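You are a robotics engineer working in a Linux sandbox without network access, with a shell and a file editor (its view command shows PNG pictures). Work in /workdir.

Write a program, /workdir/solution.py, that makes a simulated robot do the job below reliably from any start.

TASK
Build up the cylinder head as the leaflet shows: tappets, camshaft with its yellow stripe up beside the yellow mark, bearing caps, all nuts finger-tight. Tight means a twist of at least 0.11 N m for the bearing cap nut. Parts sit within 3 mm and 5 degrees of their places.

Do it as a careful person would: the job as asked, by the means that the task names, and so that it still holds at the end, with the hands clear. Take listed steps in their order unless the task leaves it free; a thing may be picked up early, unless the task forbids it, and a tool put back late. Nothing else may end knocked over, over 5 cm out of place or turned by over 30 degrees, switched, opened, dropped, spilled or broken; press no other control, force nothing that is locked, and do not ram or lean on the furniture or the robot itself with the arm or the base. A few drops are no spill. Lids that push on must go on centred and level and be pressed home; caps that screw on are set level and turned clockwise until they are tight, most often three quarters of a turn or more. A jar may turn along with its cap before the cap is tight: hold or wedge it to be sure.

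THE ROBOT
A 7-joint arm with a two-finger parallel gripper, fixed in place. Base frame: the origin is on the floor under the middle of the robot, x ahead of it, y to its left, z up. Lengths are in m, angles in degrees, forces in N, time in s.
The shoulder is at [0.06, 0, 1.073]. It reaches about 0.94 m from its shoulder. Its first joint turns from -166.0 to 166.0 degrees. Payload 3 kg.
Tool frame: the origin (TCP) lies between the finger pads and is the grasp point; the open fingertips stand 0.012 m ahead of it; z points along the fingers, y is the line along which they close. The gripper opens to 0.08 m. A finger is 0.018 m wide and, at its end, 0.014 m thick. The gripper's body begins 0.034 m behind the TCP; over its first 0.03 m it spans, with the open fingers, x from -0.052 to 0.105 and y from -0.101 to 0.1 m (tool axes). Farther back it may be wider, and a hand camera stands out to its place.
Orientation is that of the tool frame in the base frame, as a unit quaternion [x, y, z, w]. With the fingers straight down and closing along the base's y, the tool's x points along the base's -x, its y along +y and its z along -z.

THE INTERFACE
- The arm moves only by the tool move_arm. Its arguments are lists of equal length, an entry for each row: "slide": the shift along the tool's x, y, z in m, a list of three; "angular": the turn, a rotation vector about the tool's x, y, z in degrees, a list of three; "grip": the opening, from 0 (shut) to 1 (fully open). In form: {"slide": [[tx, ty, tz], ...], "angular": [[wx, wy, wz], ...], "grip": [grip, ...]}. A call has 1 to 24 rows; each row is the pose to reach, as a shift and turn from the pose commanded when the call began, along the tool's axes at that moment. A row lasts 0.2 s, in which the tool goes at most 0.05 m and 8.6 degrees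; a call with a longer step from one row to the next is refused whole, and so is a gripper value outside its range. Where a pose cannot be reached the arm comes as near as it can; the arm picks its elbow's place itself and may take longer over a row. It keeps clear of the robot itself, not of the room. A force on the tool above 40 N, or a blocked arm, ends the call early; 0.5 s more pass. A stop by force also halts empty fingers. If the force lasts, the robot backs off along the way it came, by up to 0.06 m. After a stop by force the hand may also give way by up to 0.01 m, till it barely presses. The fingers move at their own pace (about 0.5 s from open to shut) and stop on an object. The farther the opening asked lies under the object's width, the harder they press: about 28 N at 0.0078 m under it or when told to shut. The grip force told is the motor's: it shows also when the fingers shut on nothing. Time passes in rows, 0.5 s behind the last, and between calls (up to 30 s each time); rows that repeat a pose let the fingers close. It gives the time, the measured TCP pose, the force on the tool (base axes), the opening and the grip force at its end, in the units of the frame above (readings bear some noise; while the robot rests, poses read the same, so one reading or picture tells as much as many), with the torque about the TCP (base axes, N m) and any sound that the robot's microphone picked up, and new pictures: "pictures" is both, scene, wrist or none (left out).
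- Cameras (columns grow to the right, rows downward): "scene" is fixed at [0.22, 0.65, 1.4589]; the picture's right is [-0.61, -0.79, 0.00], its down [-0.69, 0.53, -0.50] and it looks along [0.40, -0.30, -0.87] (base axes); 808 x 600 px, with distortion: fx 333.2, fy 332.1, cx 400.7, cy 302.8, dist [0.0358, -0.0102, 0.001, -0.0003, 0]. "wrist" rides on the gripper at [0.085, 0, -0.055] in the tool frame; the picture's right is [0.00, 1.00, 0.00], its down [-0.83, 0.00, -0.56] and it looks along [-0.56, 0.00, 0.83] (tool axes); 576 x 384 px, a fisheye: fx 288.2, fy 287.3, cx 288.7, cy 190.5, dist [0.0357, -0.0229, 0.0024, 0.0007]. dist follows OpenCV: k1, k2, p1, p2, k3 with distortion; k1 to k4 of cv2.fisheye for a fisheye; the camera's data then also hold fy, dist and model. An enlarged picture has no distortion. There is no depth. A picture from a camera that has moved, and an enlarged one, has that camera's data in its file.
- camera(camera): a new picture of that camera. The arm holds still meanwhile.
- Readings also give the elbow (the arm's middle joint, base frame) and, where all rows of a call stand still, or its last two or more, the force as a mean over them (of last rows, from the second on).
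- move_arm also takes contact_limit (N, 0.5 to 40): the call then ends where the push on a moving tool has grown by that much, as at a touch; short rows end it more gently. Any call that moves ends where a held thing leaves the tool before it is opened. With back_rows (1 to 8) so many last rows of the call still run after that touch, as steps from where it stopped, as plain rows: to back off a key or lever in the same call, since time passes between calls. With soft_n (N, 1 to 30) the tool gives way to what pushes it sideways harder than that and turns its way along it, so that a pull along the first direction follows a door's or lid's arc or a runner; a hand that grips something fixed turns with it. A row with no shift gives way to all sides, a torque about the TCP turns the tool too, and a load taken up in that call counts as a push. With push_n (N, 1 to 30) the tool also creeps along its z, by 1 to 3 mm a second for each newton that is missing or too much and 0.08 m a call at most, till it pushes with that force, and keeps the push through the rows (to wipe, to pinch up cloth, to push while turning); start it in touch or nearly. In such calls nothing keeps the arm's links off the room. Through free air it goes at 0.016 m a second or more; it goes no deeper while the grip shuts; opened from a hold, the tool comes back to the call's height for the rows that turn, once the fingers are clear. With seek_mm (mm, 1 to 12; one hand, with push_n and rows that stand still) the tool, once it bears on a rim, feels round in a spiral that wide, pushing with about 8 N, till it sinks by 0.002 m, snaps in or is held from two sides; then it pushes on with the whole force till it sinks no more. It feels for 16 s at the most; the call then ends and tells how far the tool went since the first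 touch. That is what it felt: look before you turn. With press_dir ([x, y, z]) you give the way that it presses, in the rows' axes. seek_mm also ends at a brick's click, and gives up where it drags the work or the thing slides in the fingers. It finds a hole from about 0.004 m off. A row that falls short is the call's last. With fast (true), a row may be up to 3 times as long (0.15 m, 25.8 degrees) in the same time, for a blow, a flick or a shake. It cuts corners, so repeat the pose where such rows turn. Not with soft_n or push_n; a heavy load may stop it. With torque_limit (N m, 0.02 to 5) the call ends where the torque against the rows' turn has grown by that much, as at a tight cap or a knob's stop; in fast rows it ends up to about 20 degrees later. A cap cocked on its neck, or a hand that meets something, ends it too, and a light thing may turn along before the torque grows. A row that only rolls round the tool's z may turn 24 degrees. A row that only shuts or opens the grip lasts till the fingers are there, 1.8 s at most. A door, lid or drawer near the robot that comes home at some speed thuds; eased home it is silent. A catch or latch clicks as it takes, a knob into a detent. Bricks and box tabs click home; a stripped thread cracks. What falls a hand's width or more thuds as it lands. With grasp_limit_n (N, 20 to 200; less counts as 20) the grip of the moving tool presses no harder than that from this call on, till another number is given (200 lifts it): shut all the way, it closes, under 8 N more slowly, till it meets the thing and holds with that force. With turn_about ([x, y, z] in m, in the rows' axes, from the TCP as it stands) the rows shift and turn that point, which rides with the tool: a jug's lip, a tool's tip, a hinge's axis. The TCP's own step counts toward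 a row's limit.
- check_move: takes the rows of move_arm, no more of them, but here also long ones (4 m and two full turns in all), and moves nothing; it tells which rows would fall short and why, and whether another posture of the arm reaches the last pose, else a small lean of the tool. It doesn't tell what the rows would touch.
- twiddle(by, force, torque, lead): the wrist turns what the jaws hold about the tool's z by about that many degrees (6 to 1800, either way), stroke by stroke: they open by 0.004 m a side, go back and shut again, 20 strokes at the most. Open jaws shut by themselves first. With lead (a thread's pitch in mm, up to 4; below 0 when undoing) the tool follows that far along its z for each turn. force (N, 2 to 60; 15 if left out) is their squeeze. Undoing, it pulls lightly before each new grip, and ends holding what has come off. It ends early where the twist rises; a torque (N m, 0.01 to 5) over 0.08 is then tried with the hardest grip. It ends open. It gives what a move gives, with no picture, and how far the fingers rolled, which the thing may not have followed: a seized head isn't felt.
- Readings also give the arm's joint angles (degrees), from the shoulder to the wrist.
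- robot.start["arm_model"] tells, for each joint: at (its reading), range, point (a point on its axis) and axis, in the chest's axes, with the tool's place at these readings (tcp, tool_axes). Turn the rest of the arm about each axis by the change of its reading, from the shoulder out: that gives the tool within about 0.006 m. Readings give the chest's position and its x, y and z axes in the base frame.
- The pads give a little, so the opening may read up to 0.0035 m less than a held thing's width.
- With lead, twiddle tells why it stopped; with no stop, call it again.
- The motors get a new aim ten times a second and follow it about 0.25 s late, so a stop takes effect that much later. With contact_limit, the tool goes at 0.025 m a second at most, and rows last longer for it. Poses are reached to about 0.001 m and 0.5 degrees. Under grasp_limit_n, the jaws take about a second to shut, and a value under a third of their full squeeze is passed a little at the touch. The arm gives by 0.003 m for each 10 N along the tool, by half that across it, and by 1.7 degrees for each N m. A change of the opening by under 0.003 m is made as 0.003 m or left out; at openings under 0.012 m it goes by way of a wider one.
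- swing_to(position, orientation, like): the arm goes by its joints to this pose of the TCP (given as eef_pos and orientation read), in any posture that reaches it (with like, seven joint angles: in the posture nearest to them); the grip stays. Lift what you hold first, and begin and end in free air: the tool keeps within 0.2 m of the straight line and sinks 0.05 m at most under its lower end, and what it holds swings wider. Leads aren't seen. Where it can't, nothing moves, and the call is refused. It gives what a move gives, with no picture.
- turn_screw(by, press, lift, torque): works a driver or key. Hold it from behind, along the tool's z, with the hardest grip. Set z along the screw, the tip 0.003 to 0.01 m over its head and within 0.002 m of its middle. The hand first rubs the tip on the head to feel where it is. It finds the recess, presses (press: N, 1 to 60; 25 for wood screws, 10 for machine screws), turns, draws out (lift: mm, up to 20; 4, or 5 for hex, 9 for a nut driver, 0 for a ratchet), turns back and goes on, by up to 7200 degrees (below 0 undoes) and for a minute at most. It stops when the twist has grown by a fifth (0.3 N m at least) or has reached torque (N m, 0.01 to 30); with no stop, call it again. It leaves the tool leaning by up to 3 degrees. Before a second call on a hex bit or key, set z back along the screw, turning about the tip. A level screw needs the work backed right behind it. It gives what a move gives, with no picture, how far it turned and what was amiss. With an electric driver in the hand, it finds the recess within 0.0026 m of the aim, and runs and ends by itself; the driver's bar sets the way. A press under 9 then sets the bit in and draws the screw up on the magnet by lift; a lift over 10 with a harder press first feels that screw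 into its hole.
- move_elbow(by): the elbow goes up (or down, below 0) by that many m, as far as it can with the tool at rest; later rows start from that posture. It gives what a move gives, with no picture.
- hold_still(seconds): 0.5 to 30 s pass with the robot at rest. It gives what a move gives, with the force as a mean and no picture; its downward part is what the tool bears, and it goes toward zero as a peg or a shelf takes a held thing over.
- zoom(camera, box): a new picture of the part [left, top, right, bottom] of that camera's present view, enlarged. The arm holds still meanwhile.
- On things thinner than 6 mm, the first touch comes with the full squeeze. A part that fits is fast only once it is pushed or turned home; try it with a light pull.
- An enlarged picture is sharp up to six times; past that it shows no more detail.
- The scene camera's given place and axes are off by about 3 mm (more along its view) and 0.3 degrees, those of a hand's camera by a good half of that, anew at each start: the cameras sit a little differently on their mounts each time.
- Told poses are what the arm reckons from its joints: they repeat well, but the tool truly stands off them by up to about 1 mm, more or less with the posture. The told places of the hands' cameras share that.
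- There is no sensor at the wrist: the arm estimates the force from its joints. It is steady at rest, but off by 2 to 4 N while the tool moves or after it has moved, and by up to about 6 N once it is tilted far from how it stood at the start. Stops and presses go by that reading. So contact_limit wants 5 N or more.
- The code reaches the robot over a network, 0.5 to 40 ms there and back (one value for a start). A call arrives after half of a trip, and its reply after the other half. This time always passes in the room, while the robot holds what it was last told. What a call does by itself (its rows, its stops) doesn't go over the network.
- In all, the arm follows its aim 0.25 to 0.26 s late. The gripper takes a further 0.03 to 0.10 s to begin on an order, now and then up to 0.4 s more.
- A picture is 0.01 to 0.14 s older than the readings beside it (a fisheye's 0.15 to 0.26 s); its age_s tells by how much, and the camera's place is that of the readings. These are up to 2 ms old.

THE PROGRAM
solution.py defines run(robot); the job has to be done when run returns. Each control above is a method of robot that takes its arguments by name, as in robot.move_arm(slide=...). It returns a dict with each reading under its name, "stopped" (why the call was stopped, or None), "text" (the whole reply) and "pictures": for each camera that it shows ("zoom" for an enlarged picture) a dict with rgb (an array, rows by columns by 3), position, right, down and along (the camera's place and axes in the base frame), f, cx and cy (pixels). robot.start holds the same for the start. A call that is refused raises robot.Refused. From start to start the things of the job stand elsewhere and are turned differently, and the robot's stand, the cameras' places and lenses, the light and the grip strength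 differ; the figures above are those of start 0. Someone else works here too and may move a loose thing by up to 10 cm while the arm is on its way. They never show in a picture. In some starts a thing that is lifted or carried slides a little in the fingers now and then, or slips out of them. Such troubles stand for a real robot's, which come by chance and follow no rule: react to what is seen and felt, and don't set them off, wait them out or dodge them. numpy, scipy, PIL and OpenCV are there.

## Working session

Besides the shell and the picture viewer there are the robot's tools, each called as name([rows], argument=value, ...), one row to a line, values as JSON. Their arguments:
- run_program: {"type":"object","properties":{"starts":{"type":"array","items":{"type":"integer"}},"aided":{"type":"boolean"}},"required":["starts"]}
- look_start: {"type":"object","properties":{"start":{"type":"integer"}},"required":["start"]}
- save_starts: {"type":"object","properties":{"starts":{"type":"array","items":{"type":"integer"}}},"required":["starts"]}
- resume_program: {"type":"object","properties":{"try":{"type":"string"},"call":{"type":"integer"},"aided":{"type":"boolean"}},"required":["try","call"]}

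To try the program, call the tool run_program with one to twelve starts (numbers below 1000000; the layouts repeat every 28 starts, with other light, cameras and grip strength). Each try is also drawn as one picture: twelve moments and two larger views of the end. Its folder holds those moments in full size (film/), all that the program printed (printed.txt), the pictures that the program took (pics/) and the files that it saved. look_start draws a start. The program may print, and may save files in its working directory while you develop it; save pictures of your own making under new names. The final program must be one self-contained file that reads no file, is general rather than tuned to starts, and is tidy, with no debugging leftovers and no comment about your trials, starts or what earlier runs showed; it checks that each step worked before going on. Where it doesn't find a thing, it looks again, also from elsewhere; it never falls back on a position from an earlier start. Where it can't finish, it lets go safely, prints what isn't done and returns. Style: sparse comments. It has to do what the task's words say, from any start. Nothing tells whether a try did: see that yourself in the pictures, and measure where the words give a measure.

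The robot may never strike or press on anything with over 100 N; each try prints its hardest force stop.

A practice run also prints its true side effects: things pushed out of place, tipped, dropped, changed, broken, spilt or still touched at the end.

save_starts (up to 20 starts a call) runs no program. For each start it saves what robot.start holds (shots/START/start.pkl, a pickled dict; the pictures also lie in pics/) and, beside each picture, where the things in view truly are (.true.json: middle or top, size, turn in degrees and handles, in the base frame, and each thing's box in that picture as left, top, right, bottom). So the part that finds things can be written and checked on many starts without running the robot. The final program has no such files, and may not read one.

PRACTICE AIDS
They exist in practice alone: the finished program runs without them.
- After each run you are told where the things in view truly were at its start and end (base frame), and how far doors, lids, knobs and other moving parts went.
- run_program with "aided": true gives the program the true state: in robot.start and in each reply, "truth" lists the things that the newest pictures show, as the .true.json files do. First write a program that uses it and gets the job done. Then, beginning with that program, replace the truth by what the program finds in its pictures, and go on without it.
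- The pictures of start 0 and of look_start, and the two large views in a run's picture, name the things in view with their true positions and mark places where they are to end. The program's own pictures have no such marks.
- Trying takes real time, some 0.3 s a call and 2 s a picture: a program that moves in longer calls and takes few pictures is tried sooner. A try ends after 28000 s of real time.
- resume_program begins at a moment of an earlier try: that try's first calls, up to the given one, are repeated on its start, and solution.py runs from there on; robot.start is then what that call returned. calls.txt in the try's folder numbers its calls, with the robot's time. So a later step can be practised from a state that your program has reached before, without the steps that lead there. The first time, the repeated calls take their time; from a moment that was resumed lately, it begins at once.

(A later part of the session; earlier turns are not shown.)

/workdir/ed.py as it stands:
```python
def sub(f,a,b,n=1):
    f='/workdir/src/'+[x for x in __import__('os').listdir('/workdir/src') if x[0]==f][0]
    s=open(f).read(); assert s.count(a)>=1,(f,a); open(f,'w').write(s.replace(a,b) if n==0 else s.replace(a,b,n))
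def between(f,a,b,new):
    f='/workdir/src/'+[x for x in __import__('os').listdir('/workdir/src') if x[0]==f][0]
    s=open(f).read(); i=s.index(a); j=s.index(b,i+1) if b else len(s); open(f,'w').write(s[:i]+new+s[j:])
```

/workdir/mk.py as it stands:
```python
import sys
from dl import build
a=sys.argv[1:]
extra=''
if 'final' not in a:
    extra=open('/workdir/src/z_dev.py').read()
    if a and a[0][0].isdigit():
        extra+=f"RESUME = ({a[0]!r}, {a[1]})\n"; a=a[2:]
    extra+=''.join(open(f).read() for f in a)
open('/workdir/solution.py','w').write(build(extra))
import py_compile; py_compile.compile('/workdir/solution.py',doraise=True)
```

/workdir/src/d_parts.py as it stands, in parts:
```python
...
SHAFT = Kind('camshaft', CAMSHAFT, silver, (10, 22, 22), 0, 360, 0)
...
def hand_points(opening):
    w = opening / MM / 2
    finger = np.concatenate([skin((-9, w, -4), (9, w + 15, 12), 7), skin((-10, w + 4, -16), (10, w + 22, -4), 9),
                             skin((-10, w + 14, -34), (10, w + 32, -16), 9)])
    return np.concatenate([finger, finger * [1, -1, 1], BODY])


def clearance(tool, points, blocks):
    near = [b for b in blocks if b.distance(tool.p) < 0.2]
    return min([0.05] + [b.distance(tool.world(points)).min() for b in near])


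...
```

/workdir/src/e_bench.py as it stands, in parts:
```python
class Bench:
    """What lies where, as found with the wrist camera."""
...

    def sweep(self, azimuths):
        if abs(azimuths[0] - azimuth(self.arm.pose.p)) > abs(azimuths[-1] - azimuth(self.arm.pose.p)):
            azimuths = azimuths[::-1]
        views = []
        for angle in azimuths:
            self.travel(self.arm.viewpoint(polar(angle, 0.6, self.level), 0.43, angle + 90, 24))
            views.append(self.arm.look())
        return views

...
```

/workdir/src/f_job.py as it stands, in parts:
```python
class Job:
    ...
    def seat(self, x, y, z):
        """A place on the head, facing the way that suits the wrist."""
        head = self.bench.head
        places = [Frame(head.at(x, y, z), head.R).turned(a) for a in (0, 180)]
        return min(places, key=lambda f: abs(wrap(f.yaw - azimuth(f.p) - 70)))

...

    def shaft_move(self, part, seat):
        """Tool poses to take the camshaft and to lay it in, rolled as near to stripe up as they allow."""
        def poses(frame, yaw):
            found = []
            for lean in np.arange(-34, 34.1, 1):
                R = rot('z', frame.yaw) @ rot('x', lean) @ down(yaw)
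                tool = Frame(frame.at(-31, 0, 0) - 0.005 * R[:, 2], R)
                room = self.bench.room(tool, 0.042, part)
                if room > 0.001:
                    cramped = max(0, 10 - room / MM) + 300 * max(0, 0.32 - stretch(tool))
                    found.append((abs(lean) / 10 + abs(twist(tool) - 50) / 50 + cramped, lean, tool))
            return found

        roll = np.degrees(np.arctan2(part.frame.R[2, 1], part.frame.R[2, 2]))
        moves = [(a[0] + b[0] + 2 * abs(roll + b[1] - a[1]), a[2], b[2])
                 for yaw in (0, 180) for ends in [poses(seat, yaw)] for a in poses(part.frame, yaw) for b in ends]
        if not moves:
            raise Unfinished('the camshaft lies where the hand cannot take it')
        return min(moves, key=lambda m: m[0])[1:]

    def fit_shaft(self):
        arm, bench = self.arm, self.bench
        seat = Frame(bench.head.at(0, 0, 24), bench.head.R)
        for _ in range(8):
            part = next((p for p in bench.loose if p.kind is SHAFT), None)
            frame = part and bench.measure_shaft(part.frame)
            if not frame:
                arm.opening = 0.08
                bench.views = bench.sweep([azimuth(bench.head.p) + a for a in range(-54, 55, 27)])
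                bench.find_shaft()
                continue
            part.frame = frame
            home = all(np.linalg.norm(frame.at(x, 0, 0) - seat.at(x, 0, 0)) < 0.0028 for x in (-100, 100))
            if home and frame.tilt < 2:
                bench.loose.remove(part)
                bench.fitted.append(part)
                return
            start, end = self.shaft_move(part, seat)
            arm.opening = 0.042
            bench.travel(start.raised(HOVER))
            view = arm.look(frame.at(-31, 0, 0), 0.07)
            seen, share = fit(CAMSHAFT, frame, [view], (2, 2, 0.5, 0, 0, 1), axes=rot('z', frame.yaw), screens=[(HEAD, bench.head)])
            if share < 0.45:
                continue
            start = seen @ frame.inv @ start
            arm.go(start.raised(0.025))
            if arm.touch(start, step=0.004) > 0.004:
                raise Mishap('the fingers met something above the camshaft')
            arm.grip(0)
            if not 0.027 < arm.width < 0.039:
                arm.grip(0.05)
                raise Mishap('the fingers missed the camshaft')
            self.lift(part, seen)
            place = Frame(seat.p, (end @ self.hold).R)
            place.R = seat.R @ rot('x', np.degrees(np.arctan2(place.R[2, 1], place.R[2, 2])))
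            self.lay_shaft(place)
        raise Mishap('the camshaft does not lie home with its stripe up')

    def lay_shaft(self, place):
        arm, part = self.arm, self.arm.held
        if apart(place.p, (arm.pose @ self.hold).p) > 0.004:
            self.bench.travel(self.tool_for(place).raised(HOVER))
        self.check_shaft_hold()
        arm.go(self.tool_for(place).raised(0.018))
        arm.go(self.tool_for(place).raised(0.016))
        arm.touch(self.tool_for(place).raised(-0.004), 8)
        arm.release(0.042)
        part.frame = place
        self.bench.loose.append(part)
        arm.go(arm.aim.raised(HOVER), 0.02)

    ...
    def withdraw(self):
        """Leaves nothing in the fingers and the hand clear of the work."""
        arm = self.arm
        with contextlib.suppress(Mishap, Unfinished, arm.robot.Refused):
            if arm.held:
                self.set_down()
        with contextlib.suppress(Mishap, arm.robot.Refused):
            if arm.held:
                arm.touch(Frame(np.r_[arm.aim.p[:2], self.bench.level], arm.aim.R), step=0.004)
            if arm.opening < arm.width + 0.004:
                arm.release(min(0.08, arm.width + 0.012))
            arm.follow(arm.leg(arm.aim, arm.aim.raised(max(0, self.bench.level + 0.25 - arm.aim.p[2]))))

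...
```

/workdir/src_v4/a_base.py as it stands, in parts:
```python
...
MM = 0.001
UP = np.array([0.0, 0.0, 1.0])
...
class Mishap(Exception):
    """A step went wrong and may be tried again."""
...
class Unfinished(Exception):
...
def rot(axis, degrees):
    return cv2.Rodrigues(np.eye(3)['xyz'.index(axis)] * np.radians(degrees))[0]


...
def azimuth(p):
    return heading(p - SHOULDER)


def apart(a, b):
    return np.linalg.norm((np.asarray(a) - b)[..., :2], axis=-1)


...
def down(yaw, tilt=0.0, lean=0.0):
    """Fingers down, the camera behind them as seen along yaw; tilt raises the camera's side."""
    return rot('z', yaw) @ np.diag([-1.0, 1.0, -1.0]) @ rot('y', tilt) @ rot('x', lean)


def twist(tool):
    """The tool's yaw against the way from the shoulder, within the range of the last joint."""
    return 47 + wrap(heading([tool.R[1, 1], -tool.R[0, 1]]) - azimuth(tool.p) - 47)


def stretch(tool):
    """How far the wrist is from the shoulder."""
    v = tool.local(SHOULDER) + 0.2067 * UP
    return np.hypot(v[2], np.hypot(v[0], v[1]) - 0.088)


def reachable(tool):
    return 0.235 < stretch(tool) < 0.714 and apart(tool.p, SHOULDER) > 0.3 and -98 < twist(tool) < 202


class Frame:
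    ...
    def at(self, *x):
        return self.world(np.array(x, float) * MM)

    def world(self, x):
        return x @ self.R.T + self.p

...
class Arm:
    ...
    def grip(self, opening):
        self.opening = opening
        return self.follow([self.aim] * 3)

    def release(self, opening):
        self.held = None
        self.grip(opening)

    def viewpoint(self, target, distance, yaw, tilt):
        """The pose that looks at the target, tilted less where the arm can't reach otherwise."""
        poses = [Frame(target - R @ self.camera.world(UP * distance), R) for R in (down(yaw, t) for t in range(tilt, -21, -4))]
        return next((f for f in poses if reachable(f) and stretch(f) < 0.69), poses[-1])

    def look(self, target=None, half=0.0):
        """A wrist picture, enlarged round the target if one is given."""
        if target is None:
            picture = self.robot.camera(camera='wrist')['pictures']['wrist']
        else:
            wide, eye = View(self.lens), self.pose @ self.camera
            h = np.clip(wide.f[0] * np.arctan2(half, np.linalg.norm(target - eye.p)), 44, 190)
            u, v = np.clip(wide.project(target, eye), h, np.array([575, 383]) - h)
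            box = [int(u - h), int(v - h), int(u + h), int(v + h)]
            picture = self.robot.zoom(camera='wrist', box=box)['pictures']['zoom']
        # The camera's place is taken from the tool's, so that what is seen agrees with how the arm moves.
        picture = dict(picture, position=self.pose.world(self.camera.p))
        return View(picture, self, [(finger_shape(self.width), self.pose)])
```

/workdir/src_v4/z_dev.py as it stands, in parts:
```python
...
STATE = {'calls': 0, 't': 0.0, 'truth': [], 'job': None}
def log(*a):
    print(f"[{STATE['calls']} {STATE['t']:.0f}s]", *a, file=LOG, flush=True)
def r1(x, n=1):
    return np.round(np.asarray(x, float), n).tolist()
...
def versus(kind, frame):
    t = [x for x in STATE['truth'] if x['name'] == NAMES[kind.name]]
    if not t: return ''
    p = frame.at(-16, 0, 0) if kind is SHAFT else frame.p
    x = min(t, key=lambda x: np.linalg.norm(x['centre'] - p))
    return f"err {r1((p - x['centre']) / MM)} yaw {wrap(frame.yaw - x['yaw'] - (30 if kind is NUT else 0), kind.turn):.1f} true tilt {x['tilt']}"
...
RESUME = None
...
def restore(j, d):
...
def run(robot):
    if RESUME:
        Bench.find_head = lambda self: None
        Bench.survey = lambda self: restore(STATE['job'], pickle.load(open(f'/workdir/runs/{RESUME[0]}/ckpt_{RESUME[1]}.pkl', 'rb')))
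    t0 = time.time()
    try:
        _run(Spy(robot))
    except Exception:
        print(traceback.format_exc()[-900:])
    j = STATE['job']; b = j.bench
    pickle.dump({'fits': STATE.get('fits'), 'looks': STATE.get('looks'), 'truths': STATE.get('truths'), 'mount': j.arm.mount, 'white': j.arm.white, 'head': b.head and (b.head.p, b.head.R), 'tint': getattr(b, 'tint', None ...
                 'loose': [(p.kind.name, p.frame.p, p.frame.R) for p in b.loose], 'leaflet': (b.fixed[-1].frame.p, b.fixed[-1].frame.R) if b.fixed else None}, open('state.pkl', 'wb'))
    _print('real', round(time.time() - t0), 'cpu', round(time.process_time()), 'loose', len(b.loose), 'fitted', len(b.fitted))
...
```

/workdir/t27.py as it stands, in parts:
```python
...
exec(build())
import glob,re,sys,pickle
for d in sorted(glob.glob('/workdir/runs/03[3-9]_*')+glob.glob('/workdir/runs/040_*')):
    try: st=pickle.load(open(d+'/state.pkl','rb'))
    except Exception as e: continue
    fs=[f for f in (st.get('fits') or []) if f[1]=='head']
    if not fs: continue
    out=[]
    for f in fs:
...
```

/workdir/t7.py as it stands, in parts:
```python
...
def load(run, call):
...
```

View /workdir/runs/041_start97/film.png

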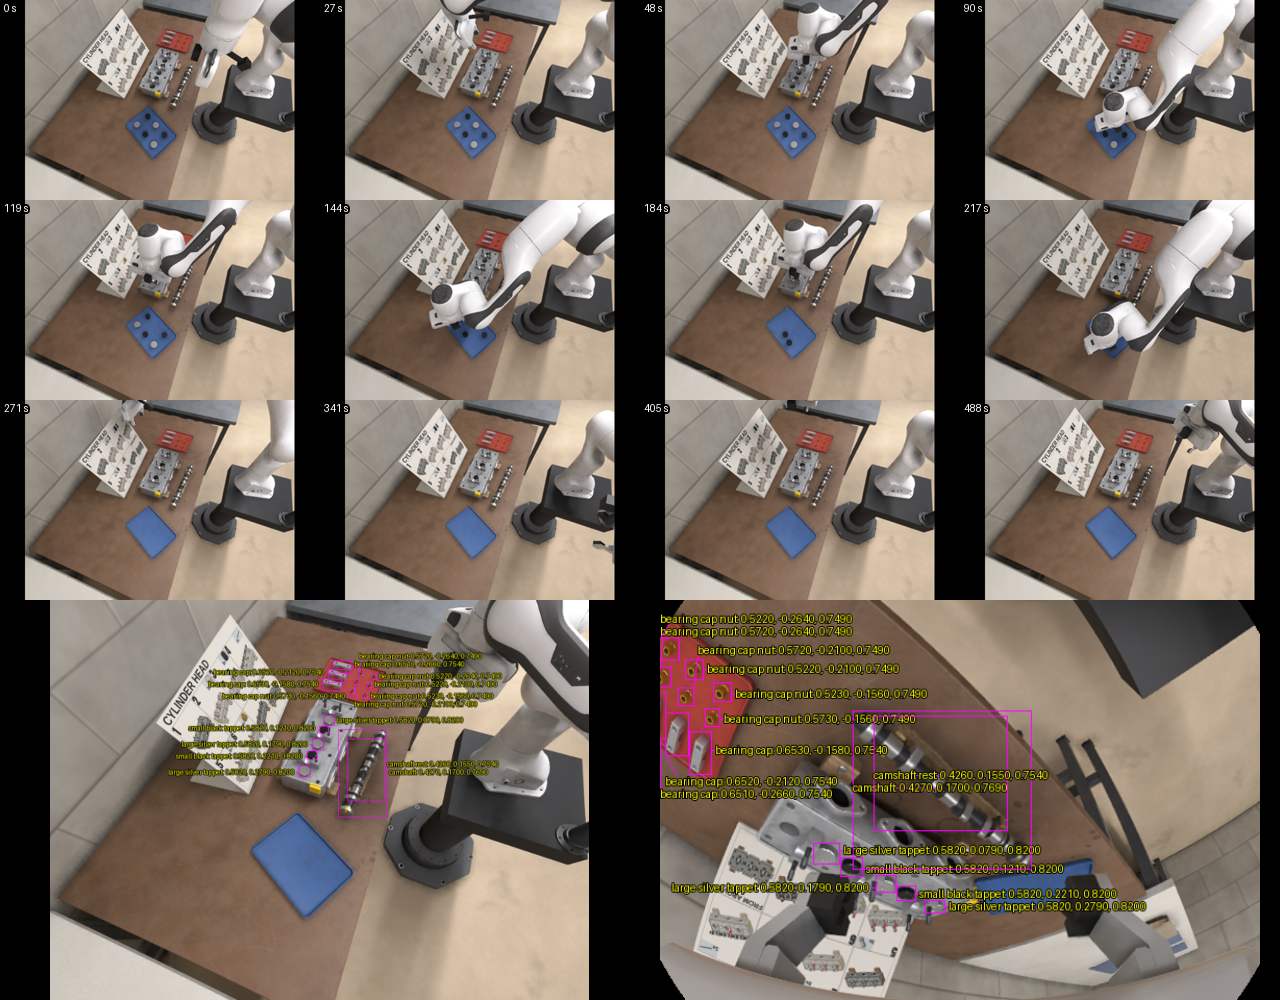

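```bash
cd /workdir && awk '{n=substr($1,2)+0; if(n>=226 && n<=257) print}' runs/041_start82/log.txt | grep -v "fit head" | cut -c1-190 | tail -32; awk '{n=substr($1,2)+0; if(n>=140 && n<=147) print}' runs/041_start97/log.txt | grep -v "fit " | cut -c1-190
```

```text
[234 418s]    zoom
[234 418s] INSPECT [0.732, 0.132] [] missing [0, 0, 0, 0]
[235 423s]   mv 22  [0.3566, 0.5227, 1.0767] F [-1.1, -0.7, 0.5] Mz -0.11 w 0.08 0.1 j [71, 10, -4, 106, -25, 68, -75] elb 1.37  
[236 423s]    camera
[237 426s]   mv 12  [0.5604, 0.3309, 1.0793] F [-3.0, 1.1, -1.0] Mz -0.02 w 0.08 0.1 j [58, 10, -20, 106, -23, 67, -77] elb 1.37  
[238 426s]    camera
[239 429s]   mv 12  [0.6555, 0.0674, 1.0791] F [-0.1, 3.5, -0.2] Mz -0.04 w 0.08 0.0 j [40, 11, -29, 107, -20, 66, -78] elb 1.37  
[240 429s]    camera
[241 432s]   mv 12  [0.6212, -0.2108, 1.0803] F [-0.9, 1.7, -0.3] Mz -0.17 w 0.08 0.1 j [26, 13, -43, 107, -17, 66, -81] elb 1.37  
[242 432s]    camera
[243 435s]   mv 12  [0.465, -0.4429, 1.0794] F [-2.1, 2.0, -1.0] Mz 0.13 w 0.08 0.0 j [10, 16, -55, 107, -12, 65, -84] elb 1.36  
[244 435s]    camera
[245 439s]   mv 6  [0.3639, -0.3316, 1.1032] F [0.1, -0.7, -4.0] Mz -0.24 w 0.08 0.1 j [15, -26, -47, 131, -42, 79, -60] elb 1.38  
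[246 441s]    swing_to
[247 445s]   mv 17  [0.5166, 0.1069, 0.9784] F [-0.7, -0.7, -1.2] Mz -0.22 w 0.08 0.1 j [-10, 13, 27, 115, -9, 85, -3] elb 1.36  
[248 445s]    zoom
[248 445s] fit camshaft [494.6, 80.3, 765.9] yaw -65.72 tilt 0.1 moved [-0.6, 0.0, -3.5] [0.0, 0.1, 0.3] share 0.33 err [6.1, 3.9, 10.0] yaw -1.7 true tilt 119
[248 445s] fit camshaft [488.7, 77.2, 760.4] yaw -64.04 tilt 1.2 moved [0.5, -0.4, -1.0] [-0.0, -1.2, -0.0] share 0.58 err [-0.3, 0.5, 4.0] yaw -0.0 true tilt 119
[248 445s] fit camshaft [491.3, 78.4, 760.8] yaw -62.83 tilt 1.6 moved [-0.4, 0.7, -0.6] [-0.0, -1.6, 0.2] share 0.44 err [2.0, 1.6, 4.4] yaw 1.2 true tilt 119
[248 445s] fit camshaft [488.7, 77.1, 760.2] yaw -64.06 tilt 1.2 moved [-0.6, 2.2, -1.2] [0.0, -1.2, 0.9] share 0.58 err [-0.3, 0.5, 3.9] yaw -0.1 true tilt 119
[249 447s]   mv 7  [0.4538, 0.226, 0.8853] F [-0.6, -0.7, -0.8] Mz 0.01 w 0.08 0.0 j [-4, 22, 34, 121, -8, 73, 12] elb 1.34  
[250 447s]    zoom
[250 447s] fit camshaft [488.7, 77.2, 758.3] yaw -64.08 tilt 3.1 moved [0.0, 0.0, -2.1] [-0.0, -1.9, -0.0] share 0.6 err [-0.2, 0.5, 1.4] yaw -0.1 true tilt 119
[251 452s]   mv 21  [0.4742, 0.1038, 0.8065] F [-1.4, 0.2, 1.7] Mz -0.12 w 0.042 0.1 j [4, 14, 9, 156, 3, -1, -106] elb 1.36  
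[252 452s]    zoom
[252 452s] fit camshaft [488.5, 77.1, 756.9] yaw -64.05 tilt 176.7 moved [-0.1, -0.3, -1.4] [-0.0, 0.0, 0.0] share 0.58 err [-0.5, 0.5, -0.0] yaw -0.1 true tilt 119
[253 453s]   mv 3  [0.4742, 0.1044, 0.7853] F [-4.0, 2.2, 0.1] Mz -0.03 w 0.042 0.0 j [6, 19, 8, 155, 3, -5, -106] elb 1.34  
[254 455s]   mv 8 {'contact_limit': 6.0} [0.4739, 0.1044, 0.7609] F [-3.7, -0.6, 0.0] Mz -0.09 w 0.0424 0.5 j [7, 24, 7, 154, 2, -8, -106] elb 1.33  
[255 457s]   mv 3  [0.4741, 0.1045, 0.7623] F [-3.4, 0.5, 7.1] Mz -0.03 w 0.0344 20.7 j [7, 24, 7, 154, 2, -8, -106] elb 1.33  
[256 458s]   mv 5  [0.4741, 0.1047, 0.7899] F [-0.8, -0.3, 0.1] Mz -0.07 w 0.0 16.5 j [4, 18, 9, 155, 1, -4, -105] elb 1.35 STOP stopped in row 4: the held thing left the tool; the commanded
[256 458s] PRINT camshaft: a camshaft slipped out of the fingers
[257 459s]   mv 2  [0.4738, 0.1048, 0.835] F [-1.8, 1.4, -1.0] Mz -0.13 w 0.0 16.0 j [-2, 9, 15, 157, 3, 4, -106] elb 1.37  
[140 257s]    swing_to
[141 262s]   mv 21  [0.346, 0.1552, 0.9914] F [1.9, -2.2, -0.1] Mz -0.1 w 0.0799 0.1 j [-16, -19, 44, 144, 10, 81, -10] elb 1.39  
[142 262s]    zoom
[142 262s] INSPECT [0.326, 0.144] ['small tappet'] missing [0, 1, 0, 0]
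[143 268s]   mv 24  [0.8702, -0.0335, 0.9857] F [0.9, -3.9, -1.9] Mz -0.04 w 0.0799 0.0 j [-19, 50, 27, 64, -24, 56, 10] elb 1.22 STOP stopped in row 23: the force on the tool passed its lim
[143 268s] PRINT small tappet 3: the arm was stopped on its way
[144 269s]   mv 2  [0.87, -0.0337, 1.0321] F [1.6, -3.4, -1.7] Mz 0.05 w 0.0799 0.1 j [-18, 48, 27, 60, -22, 62, 9] elb 1.23  ['stops so far: 1, the hardest at 59 N']
[145 271s]   mv 8  [0.7923, -0.03, 0.9787] F [-0.1, -0.9, -1.5] Mz -0.2 w 0.0799 0.1 j [-19, 46, 26, 66, -18, 78, 8] elb 1.24  ['stops so far: 1, the hardest at 59 N']
[146 271s]    zoom
[146 271s] INSPECT [0.87, -0.034] [] missing [0, 1, 0, 0]
[147 277s]   mv 22  [0.4122, -0.4836, 1.081] F [0.6, -1.2, -0.9] Mz -0.05 w 0.0799 0.1 j [-64, 10, 18, 106, -29, 70, -73] elb 1.37  ['stops so far: 1, the hardest at 59 N']
```

```bash
cd /workdir && python3 - <<'E'
from ed import *
between('a',"    def viewpoint(self, target","    def look(self, target=None","")
sub('e',"""    def sweep(self, azimuths):
""","""    def viewpoint(self, target, distance, yaw, tilt):
        \"\"\"The pose that looks at the target, tilted less or set aside where the arm can't be otherwise.\"\"\"
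        outward = rot('z', azimuth(target))[:, 0]
        for aside, lean in itertools.product((0, -0.05, 0.05, -0.1, 0.1, -0.15, 0.15), range(tilt, -21, -4)):
            R = down(yaw, lean)
            tool = Frame(target + outward * aside - R @ self.arm.camera.world(UP * distance), R)
            if reachable(tool) and stretch(tool) < 0.69 and clearance(tool, hand_points(0.08), self.fixed) > 0.02:
                return tool
        raise Mishap('there is no place to look from')

    def sweep(self, azimuths):
""")
s=open('src/e_bench.py').read()
s=s.replace('self.arm.viewpoint(','self.viewpoint(').replace('arm.viewpoint(','self.viewpoint(')
open('src/e_bench.py','w').write(s)
s=open('src/z_dev.py').read()
s=s.replace("""        Bench.survey = lambda self: restore(STATE['job'], pickle.load(open(f'/workdir/runs/{RESUME[0]}/ckpt_{RESUME[1]}.pkl', 'rb')))
""","""        import glob
        n = max(c for c in (int(f.split('_')[-1][:-4]) for f in glob.glob(f'/workdir/runs/{RESUME[0]}/ckpt_*.pkl')) if c <= RESUME[1])
        def survey(self):
            restore(STATE['job'], pickle.load(open(f'/workdir/runs/{RESUME[0]}/ckpt_{n}.pkl', 'rb')))
            if n != RESUME[1]: self.arm.aim, self.arm.opening = self.arm.pose, 0.08
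        Bench.survey = survey
""")
open('src/z_dev.py','w').write(s)
E
grep -n "viewpoint" src/*.py; python3 sh.py 041_start82 248 250 252 ; cp v/a.png v/b.png; grep -h "zoom" runs/041_start65/log.txt | tail -4;  python3 sh.py 041_start65 244 246
```

```text
src/e_bench.py:28:    def viewpoint(self, target, distance, yaw, tilt):
src/e_bench.py:43:            self.travel(self.viewpoint(polar(angle, 0.6, self.level), 0.43, angle + 90, 24))
src/e_bench.py:64:        self.travel(self.viewpoint(rough.p, 0.3, facing, 30))
src/e_bench.py:75:            arm.go(self.viewpoint(head.at(x, 0, 0), 0.2 if tilt else 0.185, facing + turn, tilt))
src/e_bench.py:160:        self.travel(self.viewpoint(centre, 0.33, azimuth(centre) + turn, 30))
src/e_bench.py:223:        self.travel(self.viewpoint(level.at(-16, 0, 0), 0.3, across, 32))
src/e_bench.py:231:        arm.go(self.viewpoint(frame.at(-150, 0, 0), 0.22, across, 32))
[224 405s]    zoom
[232 418s]    zoom
[244 441s]    zoom
[246 444s]    zoom
```

View /workdir/v/b.png

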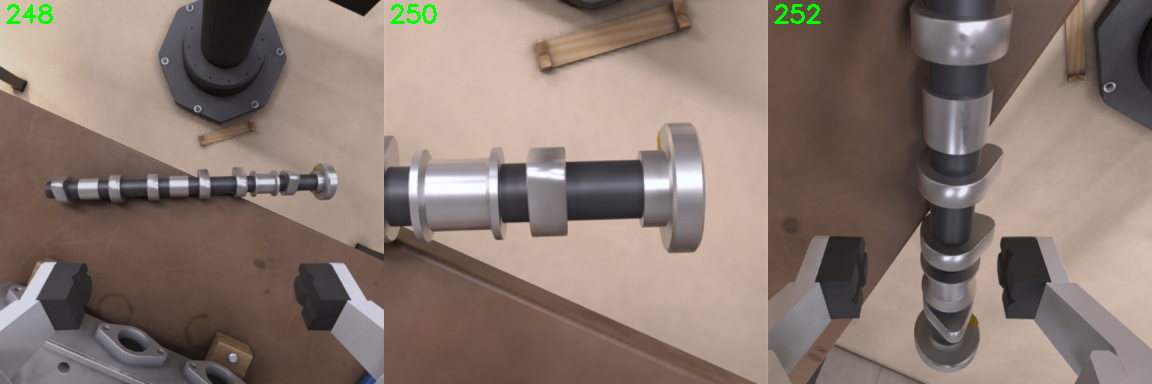

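View /workdir/v/a.png

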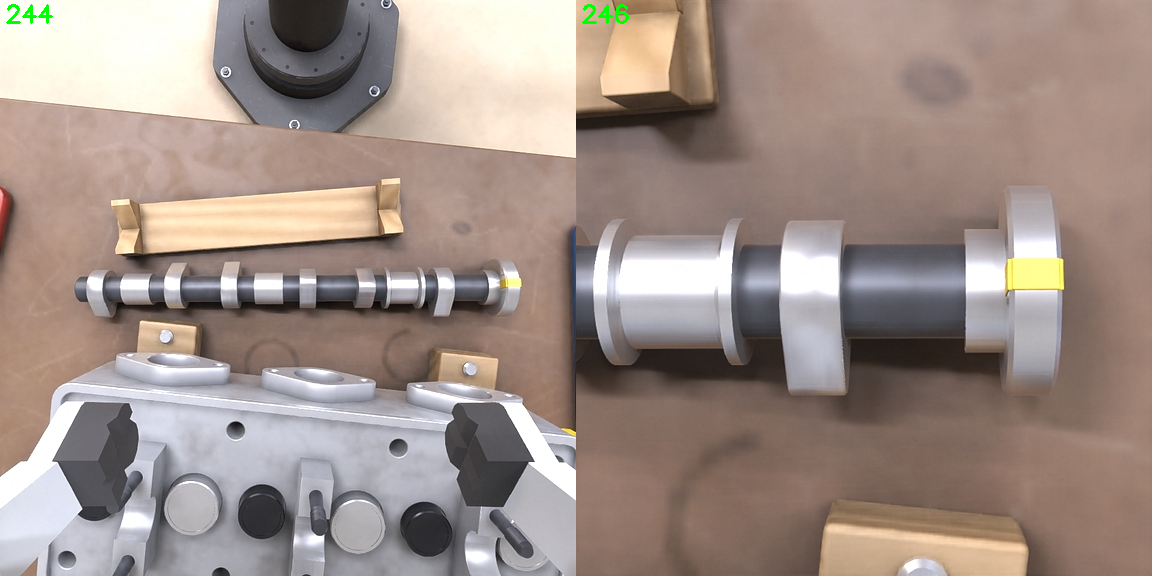

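```bash
cd /workdir && python3 - <<'E'
from ed import *
between('f',"    def shaft_move(self, part, seat):","    def fit_shaft(self):",'''    def shaft_move(self, part, seat):
        """Tool poses to take the camshaft and to lay it in, rolled as near to stripe up as they allow, and the grip's width.

        It is taken round a lobe whose nose is in line with the fingers, else lengthwise by the faces of two lobes.
        """
        def poses(frame, yaw):
            found = []
            for lean in np.arange(-34, 34.1, 1):
                R = rot('z', frame.yaw) @ rot('x', lean) @ down(yaw)
                tool = Frame(frame.at(x, 0, 0) - rise * MM * R[:, 2], R)
                room = self.bench.room(tool, min(0.08, width + 0.012), part)
                if room > 0.001:
                    cramped = max(0, 10 - room / MM) + 300 * max(0, 0.32 - stretch(tool))
                    found.append((abs(lean) / 10 + abs(twist(tool) - 50) / 50 + cramped, lean, tool))
            return found

        roll = np.degrees(np.arctan2(part.frame.R[2, 1], part.frame.R[2, 2]))
        for x, rise, width, yaws, nose in ((-31, 5, 0.03, (0, 180), 30), (0, 21, 0.07, (90, 270), 360)):
            moves = [(a[0] + b[0] + 2 * abs(roll + b[1] - a[1]), a[2], b[2], width) for yaw in yaws for ends in [poses(seat, yaw)]
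                     for a in poses(part.frame, yaw) if abs(roll - a[1]) < nose for b in ends]
            if moves:
                return min(moves, key=lambda m: m[0])[1:]
        raise Unfinished('the camshaft lies where the hand cannot take it')

''')
sub('f',"""            start, end = self.shaft_move(part, seat)
            arm.opening = 0.042
""","""            start, end, width = self.shaft_move(part, seat)
            opening = arm.opening = min(0.08, width + 0.012)
""")
sub('f',"""            if not 0.027 < arm.width < 0.039:
                arm.grip(0.05)
""","""            if not -0.003 < arm.width - width < 0.006:
                arm.grip(opening)
""")
sub('f',"arm.release(0.042)","arm.release(min(0.08, arm.width + 0.012))")
E
cat > onlyshaft.py <<'E'

_fs = Job.fit_shaft
def _only(self):
    _fs(self)
    raise Unfinished('test ends')
Job.fit_shaft = _only
_sm = Job.shaft_move
def _smv(self, part, seat):
    r = _sm(self, part, seat)
    log('GRASP shaft', r1(part.frame.p / MM), 'roll', round(np.degrees(np.arctan2(part.frame.R[2, 1], part.frame.R[2, 2]))), 'tilts', round(180 - r[0].tilt), round(180 - r[1].tilt), r[2], versus(SHAFT, part.frame))
    return r
Job.shaft_move = _smv
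E
python3 mk.py 041_start65 232 onlyshaft.py
```

```text
(no output)
```

resume_program(try="041_start65", call=232, aided=true)

```text
start 65: the program ran to its end; ended at 498 s after 52 calls; force stops 0; side effects: none; picture: runs/042_start65/film.png
truly, at the start (base frame, m): large silver tappet middle [0.131, 0.651, 0.757], turned -36.0 degrees; small black tappet middle [0.189, 0.609, 0.757], turned -36.0 degrees; large silver tappet middle [0.229, 0.664, 0.757], turned -36.0 degrees; small black tappet middle [0.171, 0.706, 0.757], turned -36.0 degrees; large silver tappet middle [0.211, 0.761, 0.757], turned -36.0 degrees; small black tappet middle [0.269, 0.719, 0.757], turned -36.0 degrees; camshaft middle [0.379, 0.392, 0.769], turned -35.0 degrees; bearing cap middle [0.691, 0.309, 0.754], turned -52.0 degrees; bearing cap middle [0.723, 0.266, 0.754], turned -57.0 degrees; bearing cap middle [0.755, 0.222, 0.754], turned -53.0 degrees; bearing cap nut middle [0.627, 0.261, 0.749], turned -54.0 degrees; bearing cap nut middle [0.586, 0.232, 0.749], turned -45.0 degrees; bearing cap nut middle [0.659, 0.218, 0.749], turned -37.0 degrees; bearing cap nut middle [0.618, 0.188, 0.749], turned -28.0 degrees; bearing cap nut middle [0.691, 0.175, 0.749], turned -20.0 degrees; bearing cap nut middle [0.651, 0.145, 0.749], turned -11.0 degrees
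truly, at the end (base frame, m): large silver tappet middle [0.532, 0.503, 0.82], turned -170.0 degrees; small black tappet middle [0.432, 0.603, 0.82], turned -71.0 degrees; large silver tappet middle [0.391, 0.644, 0.82], turned -102.0 degrees; large silver tappet middle [0.462, 0.574, 0.82], turned -79.0 degrees; camshaft middle [0.471, 0.564, 0.848], turned -45.0 degrees; bearing cap middle [0.691, 0.309, 0.754], turned -52.0 degrees; bearing cap middle [0.723, 0.266, 0.754], turned -57.0 degrees; bearing cap middle [0.755, 0.222, 0.754], turned -53.0 degrees; bearing cap nut middle [0.627, 0.261, 0.749], turned -54.0 degrees; bearing cap nut middle [0.586, 0.232, 0.749], turned -45.0 degrees; bearing cap nut middle [0.659, 0.218, 0.749], turned -37.0 degrees; bearing cap nut middle [0.618, 0.188, 0.749], turned -28.0 degrees; bearing cap nut middle [0.691, 0.175, 0.749], turned -20.0 degrees; bearing cap nut middle [0.651, 0.145, 0.749], turned -11.0 degrees; tappet tray middle [0.2, 0.685, 0.746], turned -36.0 degrees; cylinder head leaflet middle [0.609, 0.838, 0.873], turned -36.0 degrees
Stopped: test ends. Not done: camshaft, bearing cap 1, bearing cap 2, bearing cap 3, nut 1, nut 2, nut 3, nut 4, nut 5, nut 6, going round the nuts.
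real 55 cpu 6 loose 9 fitted 7
```

```bash
cd /workdir && grep -v "fit camshaft" runs/042_start65/log.txt | tail -42 | cut -c1-170; python3 mk.py 041_start82 234 onlyshaft.py
```

```text
[246 444s]   mv 23  [0.4265, 0.4668, 0.9767] F [-1.7, 0.9, 0.7] Mz 0.14 w 0.0798 0.0 j [54, 34, -2, 81, 2, 97, 0] elb 1.29  
[247 444s]    zoom
[248 447s]   mv 7  [0.3217, 0.5518, 0.8877] F [0.9, 0.6, 0.5] Mz 0.11 w 0.0798 0.0 j [62, 43, 0, 80, 6, 89, 10] elb 1.25  
[249 447s]    zoom
[249 447s] GRASP shaft [418.2, 430.2, 758.1] roll 11 tilts 6 5 0.07 err [-0.3, 0.2, 0.3] yaw 0.3 true tilt 11
[250 451s]   mv 12  [0.4173, 0.4288, 0.8238] F [0.0, -1.3, 2.1] Mz 0.05 w 0.0798 0.0 j [55, 24, -4, 130, 5, 20, -5] elb 1.33  
[251 451s]    zoom
[252 452s]   mv 3  [0.4166, 0.4281, 0.8046] F [-0.4, -0.8, 2.6] Mz 0.17 w 0.0798 0.0 j [54, 27, -4, 129, 5, 18, -5] elb 1.32  
[253 454s]   mv 8 {'contact_limit': 6.0} [0.4163, 0.4287, 0.7813] F [-0.4, -0.2, 5.4] Mz 0.31 w 0.0798 0.3 j [54, 30, -3, 128, 6, 16, -5] elb 1.3  
[254 455s]   mv 3  [0.4165, 0.4288, 0.7811] F [-0.6, -1.7, 5.0] Mz 0.03 w 0.0699 26.1 j [53, 30, -2, 128, 6, 16, -5] elb 1.3  
[255 457s]   mv 5  [0.4166, 0.4284, 0.8102] F [0.0, -0.1, -6.5] Mz -0.05 w 0.0699 25.9 j [54, 26, -4, 129, 5, 19, -4] elb 1.32  
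[256 459s]   mv 10  [0.4833, 0.5545, 0.9158] F [-0.3, 0.3, -5.4] Mz 0.08 w 0.0699 26.2 j [57, 38, -5, 85, 4, 62, 6] elb 1.27  
[257 459s]    camera
[258 460s]   mv 3  [0.4835, 0.5551, 0.8896] F [-0.2, 0.4, -6.4] Mz 0.01 w 0.0699 25.6 j [56, 40, -5, 86, 4, 59, 6] elb 1.26  
[259 462s]   mv 3  [0.4836, 0.5548, 0.8871] F [-0.6, 0.4, -5.0] Mz 0.26 w 0.0699 26.5 j [57, 40, -5, 86, 4, 58, 6] elb 1.26  
[260 464s]   mv 11 {'contact_limit': 8} [0.4838, 0.5544, 0.8715] F [-0.8, -0.3, -2.4] Mz 0.1 w 0.0699 25.8 j [56, 42, -5, 86, 4, 57, 6] elb 1.25 STOP stopped in row 11: t
[261 466s]   mv 3  [0.4838, 0.5544, 0.8715] F [-0.4, 0.0, 1.9] Mz -0.04 w 0.0798 0.0 j [56, 42, -5, 86, 4, 57, 6] elb 1.25  
[262 467s]   mv 5  [0.4836, 0.5541, 0.9165] F [-0.1, 0.7, 0.8] Mz 0.08 w 0.0798 0.0 j [56, 38, -5, 85, 3, 61, 6] elb 1.27  
[263 469s]   mv 8  [0.4514, 0.5455, 1.0574] F [0.2, 0.1, 0.0] Mz -0.01 w 0.0798 0.1 j [56, 35, -3, 67, 4, 93, 8] elb 1.28  
[264 469s]    zoom
[265 471s]   mv 6  [0.3681, 0.6525, 0.9793] F [0.7, -0.5, 1.5] Mz 0.1 w 0.0798 0.1 j [63, 46, 0, 60, 4, 85, 18] elb 1.23  
[266 471s]    zoom
[266 471s] GRASP shaft [482.7, 552.6, 848.7] roll -2 tilts 0 2 0.03 err [-0.6, -0.1, 0.6] yaw -0.2 true tilt 2
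[267 476s]   mv 16  [0.4609, 0.5751, 0.8984] F [0.1, -1.1, 0.6] Mz 0.06 w 0.0418 0.1 j [46, 38, 11, 90, -8, 53, -75] elb 1.27  
[268 476s]    zoom
[269 477s]   mv 3  [0.461, 0.5745, 0.8791] F [-0.8, 0.5, 0.6] Mz 0.21 w 0.0418 0.1 j [46, 40, 11, 90, -9, 51, -75] elb 1.26  
[270 479s]   mv 8 {'contact_limit': 6.0} [0.4609, 0.5747, 0.8546] F [-0.7, -0.8, 2.5] Mz 0.32 w 0.0418 0.1 j [46, 42, 11, 90, -9, 49, -74] elb 1.25  
[271 480s]   mv 3  [0.4607, 0.5746, 0.8546] F [-1.1, 0.4, 2.1] Mz 0.29 w 0.0296 26.3 j [46, 42, 11, 90, -9, 48, -75] elb 1.25  
[272 482s]   mv 5  [0.4607, 0.5746, 0.8839] F [0.6, -0.1, -6.6] Mz -0.04 w 0.0296 25.6 j [46, 39, 11, 90, -9, 51, -75] elb 1.27  
[273 482s]    camera
[274 483s]   mv 3  [0.4594, 0.5748, 0.8728] F [-0.7, 0.5, -5.9] Mz 0.06 w 0.0296 26.0 j [46, 39, 11, 92, -10, 47, -74] elb 1.27  
[275 484s]   mv 3  [0.4595, 0.5736, 0.8706] F [0.3, -0.6, -5.8] Mz 0.11 w 0.0296 25.9 j [46, 39, 10, 93, -11, 47, -74] elb 1.27  
[276 487s]   mv 12 {'contact_limit': 8} [0.4605, 0.5744, 0.8548] F [-1.8, -0.8, -3.9] Mz 0.17 w 0.0296 26.3 j [47, 41, 9, 92, -10, 46, -74] elb 1.26 STOP stopped in row 1
[277 488s]   mv 3  [0.4597, 0.5744, 0.8549] F [0.5, 0.3, 1.6] Mz 0.26 w 0.0418 0.1 j [47, 41, 9, 92, -10, 46, -75] elb 1.26  
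[278 489s]   mv 5  [0.4594, 0.5746, 0.8996] F [-1.0, -1.0, 0.4] Mz 0.22 w 0.0418 0.0 j [47, 37, 10, 92, -9, 50, -75] elb 1.28  
[279 493s]   mv 16  [0.4506, 0.5453, 1.0577] F [-0.5, 1.1, -1.1] Mz 0.09 w 0.0418 0.0 j [55, 35, -2, 67, 3, 93, 8] elb 1.28  
[280 493s]    zoom
[281 495s]   mv 6  [0.3678, 0.6519, 0.9793] F [-0.4, -0.7, 0.6] Mz 0.1 w 0.0418 0.1 j [64, 46, -1, 61, 4, 84, 18] elb 1.23  
[282 495s]    zoom
[282 495s] PRINT Stopped: test ends. Not done: camshaft, bearing cap 1, bearing cap 2, bearing cap 3, nut 1, nut 2, nut 3, nut 4, nut 5, nut 6, going round the nuts.
[283 497s]   mv 3  [0.3677, 0.6519, 0.9793] F [-0.2, -0.5, 0.6] Mz 0.11 w 0.054 0.1 j [64, 46, -1, 61, 4, 84, 18] elb 1.23  
[284 498s]   mv 1  [0.3685, 0.6513, 0.9897] F [-0.2, 0.3, 0.3] Mz 0.02 w 0.054 0.0 j [64, 46, 0, 60, 4, 86, 18] elb 1.23  
```

resume_program(try="041_start82", call=234, aided=true)

```text
start 82: the program ran to its end; ended at 534 s after 65 calls; force stops 0; side effects: ch cam rest on the floor; picture: runs/043_start82/film.png
truly, at the start (base frame, m): large silver tappet middle [0.603, 0.51, 0.757], turned -105.0 degrees; small black tappet middle [0.585, 0.44, 0.757], turned -105.0 degrees; large silver tappet middle [0.651, 0.423, 0.757], turned -105.0 degrees; small black tappet middle [0.669, 0.493, 0.757], turned -105.0 degrees; large silver tappet middle [0.735, 0.476, 0.757], turned -105.0 degrees; small black tappet middle [0.717, 0.406, 0.757], turned -105.0 degrees; camshaft middle [0.546, 0.138, 0.769], turned -78.0 degrees; bearing cap middle [0.849, -0.213, 0.754], turned -94.0 degrees; bearing cap middle [0.843, -0.266, 0.754], turned -99.0 degrees; bearing cap middle [0.838, -0.32, 0.754], turned -95.0 degrees; bearing cap nut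 middle [0.769, -0.205, 0.749], turned -96.0 degrees; bearing cap nut middle [0.72, -0.2, 0.749], turned -87.0 degrees; bearing cap nut middle [0.764, -0.258, 0.749], turned -79.0 degrees; bearing cap nut middle [0.714, -0.253, 0.749], turned -70.0 degrees; bearing cap nut middle [0.758, -0.312, 0.749], turned -62.0 degrees; bearing cap nut middle [0.709, -0.307, 0.749], turned -53.0 degrees
truly, at the end (base frame, m): large silver tappet middle [0.732, 0.229, 0.82], turned -145.0 degrees; small black tappet middle [0.732, 0.171, 0.82], turned -146.0 degrees; large silver tappet middle [0.732, 0.029, 0.82], turned -118.0 degrees; large silver tappet middle [0.732, 0.129, 0.82], turned -131.0 degrees; camshaft middle [0.732, 0.115, 0.848], turned -90.0 degrees; bearing cap middle [0.849, -0.213, 0.754], turned -94.0 degrees; bearing cap middle [0.843, -0.266, 0.754], turned -99.0 degrees; bearing cap middle [0.838, -0.32, 0.754], turned -95.0 degrees; bearing cap nut middle [0.769, -0.205, 0.749], turned -96.0 degrees; bearing cap nut middle [0.72, -0.2, 0.749], turned -87.0 degrees; bearing cap nut middle [0.764, -0.258, 0.749], turned -79.0 degrees; bearing cap nut middle [0.714, -0.253, 0.749], turned -70.0 degrees; bearing cap nut middle [0.758, -0.312, 0.749], turned -62.0 degrees; bearing cap nut middle [0.709, -0.307, 0.749], turned -53.0 degrees; tappet tray middle [0.66, 0.458, 0.746], turned -105.0 degrees; cylinder head leaflet middle [1.029, 0.12, 0.873], turned -95.0 degrees
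camshaft: a camshaft slipped out of the fingers
Stopped: test ends. Not done: camshaft, bearing cap 1, bearing cap 2, bearing cap 3, nut 1, nut 2, nut 3, nut 4, nut 5, nut 6, going round the nuts.
real 67 cpu 8 loose 9 fitted 7
```

```bash
cd /workdir && grep -v "fit camshaft\|zoom" runs/043_start82/log.txt | tail -48 | cut -c1-140
```

```text
[249 444s]    swing_to
[250 448s]   mv 17  [0.5165, 0.1074, 0.9787] F [-0.2, 0.9, -1.6] Mz -0.03 w 0.08 0.0 j [-11, 13, 27, 115, -9, 85, -3] elb 1.36  
[252 450s]   mv 7  [0.4541, 0.2251, 0.8859] F [-1.1, 1.9, -0.8] Mz 0.05 w 0.08 0.1 j [-4, 22, 34, 121, -9, 73, 13] elb 1.34  
[253 450s] GRASP shaft [489.1, 77.0, 757.9] roll 179 tilts 34 28 0.07 err [0.2, 0.3, 1.0] yaw -0.1 true tilt 119
[254 456s]   mv 24  [0.4796, 0.0779, 0.9312] F [-3.6, 1.8, -0.4] Mz -0.23 w 0.08 0.1 j [-101, 42, 93, 157, -107, 23, -115] elb 1.31  
[255 458s]   mv 6  [0.4796, 0.0719, 0.82] F [-2.1, -0.9, 1.5] Mz 0.03 w 0.08 0.0 j [-84, 57, 67, 150, -133, 27, -113] elb 1.22  
[257 459s]   mv 3  [0.4772, 0.0715, 0.7996] F [-2.1, 2.0, 0.2] Mz -0.21 w 0.08 0.1 j [-83, 60, 64, 149, -137, 28, -112] elb 1.2  
[258 462s]   mv 8 {'contact_limit': 6.0} [0.4777, 0.0711, 0.7766] F [-1.5, 0.7, 4.0] Mz -0.21 w 0.08 0.1 j [-81, 63, 60, 147, -142, 30, -111
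[259 463s]   mv 3  [0.4771, 0.0714, 0.776] F [-5.6, -0.4, 4.1] Mz -0.26 w 0.0704 23.1 j [-81, 63, 60, 147, -141, 30, -111] elb 1.18  
[260 464s]   mv 5  [0.477, 0.0717, 0.8053] F [-1.2, 1.5, -5.6] Mz -0.2 w 0.0696 21.9 j [-83, 59, 64, 149, -136, 28, -112] elb 1.21  
[261 466s]   mv 16  [0.5735, 0.0833, 0.9316] F [-1.0, 2.6, 0.7] Mz -0.05 w 0.0 17.2 j [-76, 39, 83, 136, -58, 42, -148] elb 1.31 STOP stoppe
[261 466s] PRINT camshaft: a camshaft slipped out of the fingers
[262 467s]   mv 2  [0.5732, 0.0831, 0.9768] F [-2.2, 1.2, -1.0] Mz -0.1 w 0.0 16.9 j [-82, 39, 92, 135, -53, 47, -151] elb 1.32  
[263 469s]   mv 7  [0.5039, 0.0711, 1.1032] F [0.1, 1.4, -2.1] Mz 0.04 w 0.08 0.1 j [-103, 50, 123, 139, -46, 67, -153] elb 1.31  
[264 474s] TILTED camshaft [0.559, 0.118, 0.758] -73.0 19
[264 474s]    swing_to
[265 478s]   mv 16  [0.5933, 0.0875, 0.989] F [-1.4, -0.1, -2.3] Mz 0.01 w 0.08 0.0 j [9, 22, 0, 98, 0, 90, 0] elb 1.33  
[266 478s] INSPECT [0.574, 0.083] [] missing [0, 0, 0, 0]
[267 483s]   mv 22  [0.3556, 0.5217, 1.0806] F [-0.8, -0.9, -3.0] Mz -0.06 w 0.08 0.0 j [37, 11, 33, 106, -32, 71, -71] elb 1.37  
[268 483s]    camera
[269 486s]   mv 12  [0.5606, 0.3302, 1.0793] F [-1.0, 1.9, -0.3] Mz -0.07 w 0.08 0.2 j [22, 10, 20, 106, -29, 70, -73] elb 1.37  
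[270 486s]    camera
[271 489s]   mv 12  [0.6558, 0.0667, 1.0793] F [-2.0, 2.3, -2.0] Mz -0.15 w 0.08 0.1 j [7, 10, 7, 106, -27, 69, -74] elb 1.37  
[272 489s]    camera
[273 492s]   mv 12  [0.6212, -0.2105, 1.079] F [-1.5, 0.4, -0.9] Mz -0.05 w 0.08 0.0 j [-8, 10, -6, 107, -25, 68, -76] elb 1.37  
[274 492s]    camera
[275 495s]   mv 12  [0.4643, -0.4429, 1.0788] F [-0.3, 0.9, -2.6] Mz -0.19 w 0.08 0.1 j [-23, 10, -19, 106, -22, 67, -77] elb 1.37  
[276 495s]    camera
[277 502s]   mv 21  [0.5914, 0.1288, 0.9788] F [-2.1, -0.6, -1.4] Mz -0.05 w 0.08 0.1 j [12, 25, 2, 95, -3, 92, -3] elb 1.32  
[279 504s]   mv 7  [0.5521, 0.2574, 0.8889] F [-0.7, 0.4, -1.2] Mz -0.01 w 0.08 0.1 j [20, 33, 7, 97, 1, 82, 9] elb 1.29  
[280 504s] GRASP shaft [564.2, 102.8, 758.1] roll 20 tilts 15 5 0.03 err [0.5, 0.1, 0.4] yaw -0.0 true tilt 19
[281 509s]   mv 20  [0.5537, 0.1315, 0.8086] F [-0.8, 1.1, -1.2] Mz -0.06 w 0.042 0.1 j [10, 22, 3, 143, -8, 0, -86] elb 1.33  
[283 510s]   mv 3  [0.5535, 0.1326, 0.7895] F [-1.1, 1.6, 2.5] Mz -0.21 w 0.042 0.0 j [11, 25, 2, 142, -9, -2, -85] elb 1.32  
[284 512s]   mv 8 {'contact_limit': 6.0} [0.554, 0.1321, 0.7652] F [-2.7, 3.5, 0.5] Mz -0.04 w 0.042 0.0 j [12, 30, 1, 141, -9, -5, -85] elb
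[285 514s]   mv 3  [0.5531, 0.1317, 0.7653] F [-3.5, 2.5, -1.2] Mz 0.0 w 0.03 23.2 j [12, 30, 1, 141, -9, -5, -85] elb 1.31  
[286 515s]   mv 5  [0.5533, 0.132, 0.7946] F [-1.4, -0.2, -8.0] Mz -0.1 w 0.03 23.3 j [12, 24, 1, 142, -10, -2, -85] elb 1.33  
[287 518s]   mv 12  [0.7325, 0.1314, 0.8998] F [-2.7, 1.2, -6.7] Mz -0.11 w 0.03 22.7 j [7, 37, 5, 89, -3, 59, -78] elb 1.27  
[288 518s]    camera
[289 519s]   mv 3  [0.7318, 0.1306, 0.8746] F [1.7, 0.3, -7.0] Mz -0.03 w 0.03 23.1 j [9, 40, 4, 89, -5, 57, -76] elb 1.26  
[290 520s]   mv 3  [0.7323, 0.1306, 0.8726] F [-0.7, 1.3, -7.2] Mz 0.0 w 0.0296 22.8 j [9, 40, 4, 89, -6, 57, -76] elb 1.26  
[291 523s]   mv 12 {'contact_limit': 8} [0.7325, 0.1309, 0.856] F [-0.7, 0.9, -4.5] Mz -0.1 w 0.0296 23.3 j [9, 42, 4, 89, -6, 56, -76] elb 
[292 524s]   mv 3  [0.7325, 0.1309, 0.856] F [-1.3, 1.1, 0.5] Mz 0.04 w 0.0416 0.0 j [9, 42, 4, 89, -6, 56, -76] elb 1.25  
[293 526s]   mv 5  [0.732, 0.1305, 0.9005] F [-1.7, 0.2, -0.5] Mz -0.21 w 0.0416 0.0 j [8, 38, 4, 88, -5, 60, -76] elb 1.27  
[294 530s]   mv 16  [0.7181, 0.1177, 1.0596] F [-1.2, -0.2, -1.6] Mz -0.21 w 0.0416 0.0 j [14, 39, -8, 60, 7, 100, 7] elb 1.27  
[296 532s]   mv 6  [0.7198, 0.2498, 0.9797] F [-0.5, 1.0, -1.3] Mz -0.1 w 0.0416 0.1 j [23, 42, -5, 69, 7, 81, 17] elb 1.25  
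[297 532s] PRINT Stopped: test ends. Not done: camshaft, bearing cap 1, bearing cap 2, bearing cap 3, nut 1, nut 2, nut 3, nut 4, nut 5, nut
[298 533s]   mv 3  [0.7199, 0.2498, 0.9796] F [-0.5, 1.0, -1.4] Mz -0.12 w 0.0536 0.1 j [23, 42, -5, 69, 7, 81, 17] elb 1.25  
[299 534s]   mv 1  [0.7198, 0.2496, 0.99] F [-1.6, -0.3, -2.2] Mz -0.27 w 0.0536 0.1 j [23, 41, -5, 68, 7, 82, 17] elb 1.26  
```

```bash
cd /workdir && python3 - <<'E'
from ed import *
sub('f',"""        It is taken round a lobe whose nose is in line with the fingers, else lengthwise by the faces of two lobes.
""","""        It is taken round a lobe whose nose is in line with the fingers, else lengthwise by the faces of two
        lobes. That grip is shallow, so the hand stays nearly upright to carry with it.
""")
sub('f',"for lean in np.arange(-34, 34.1, 1):","for lean in range(-most, most + 1):")
sub('f',"""        for x, rise, width, yaws, nose in ((-31, 5, 0.03, (0, 180), 30), (0, 21, 0.07, (90, 270), 360)):
""","""        shallow = 8 if apart(part.frame.p, seat.p) > 0.02 else 22
        for x, rise, width, yaws, most, nose in ((-31, 5, 0.03, (0, 180), 34, 35), (0, 21, 0.07, (90, 270), shallow, 360)):
""")
E
python3 mk.py 041_start82 234 onlyshaft.py
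```

```text
(no output)
```

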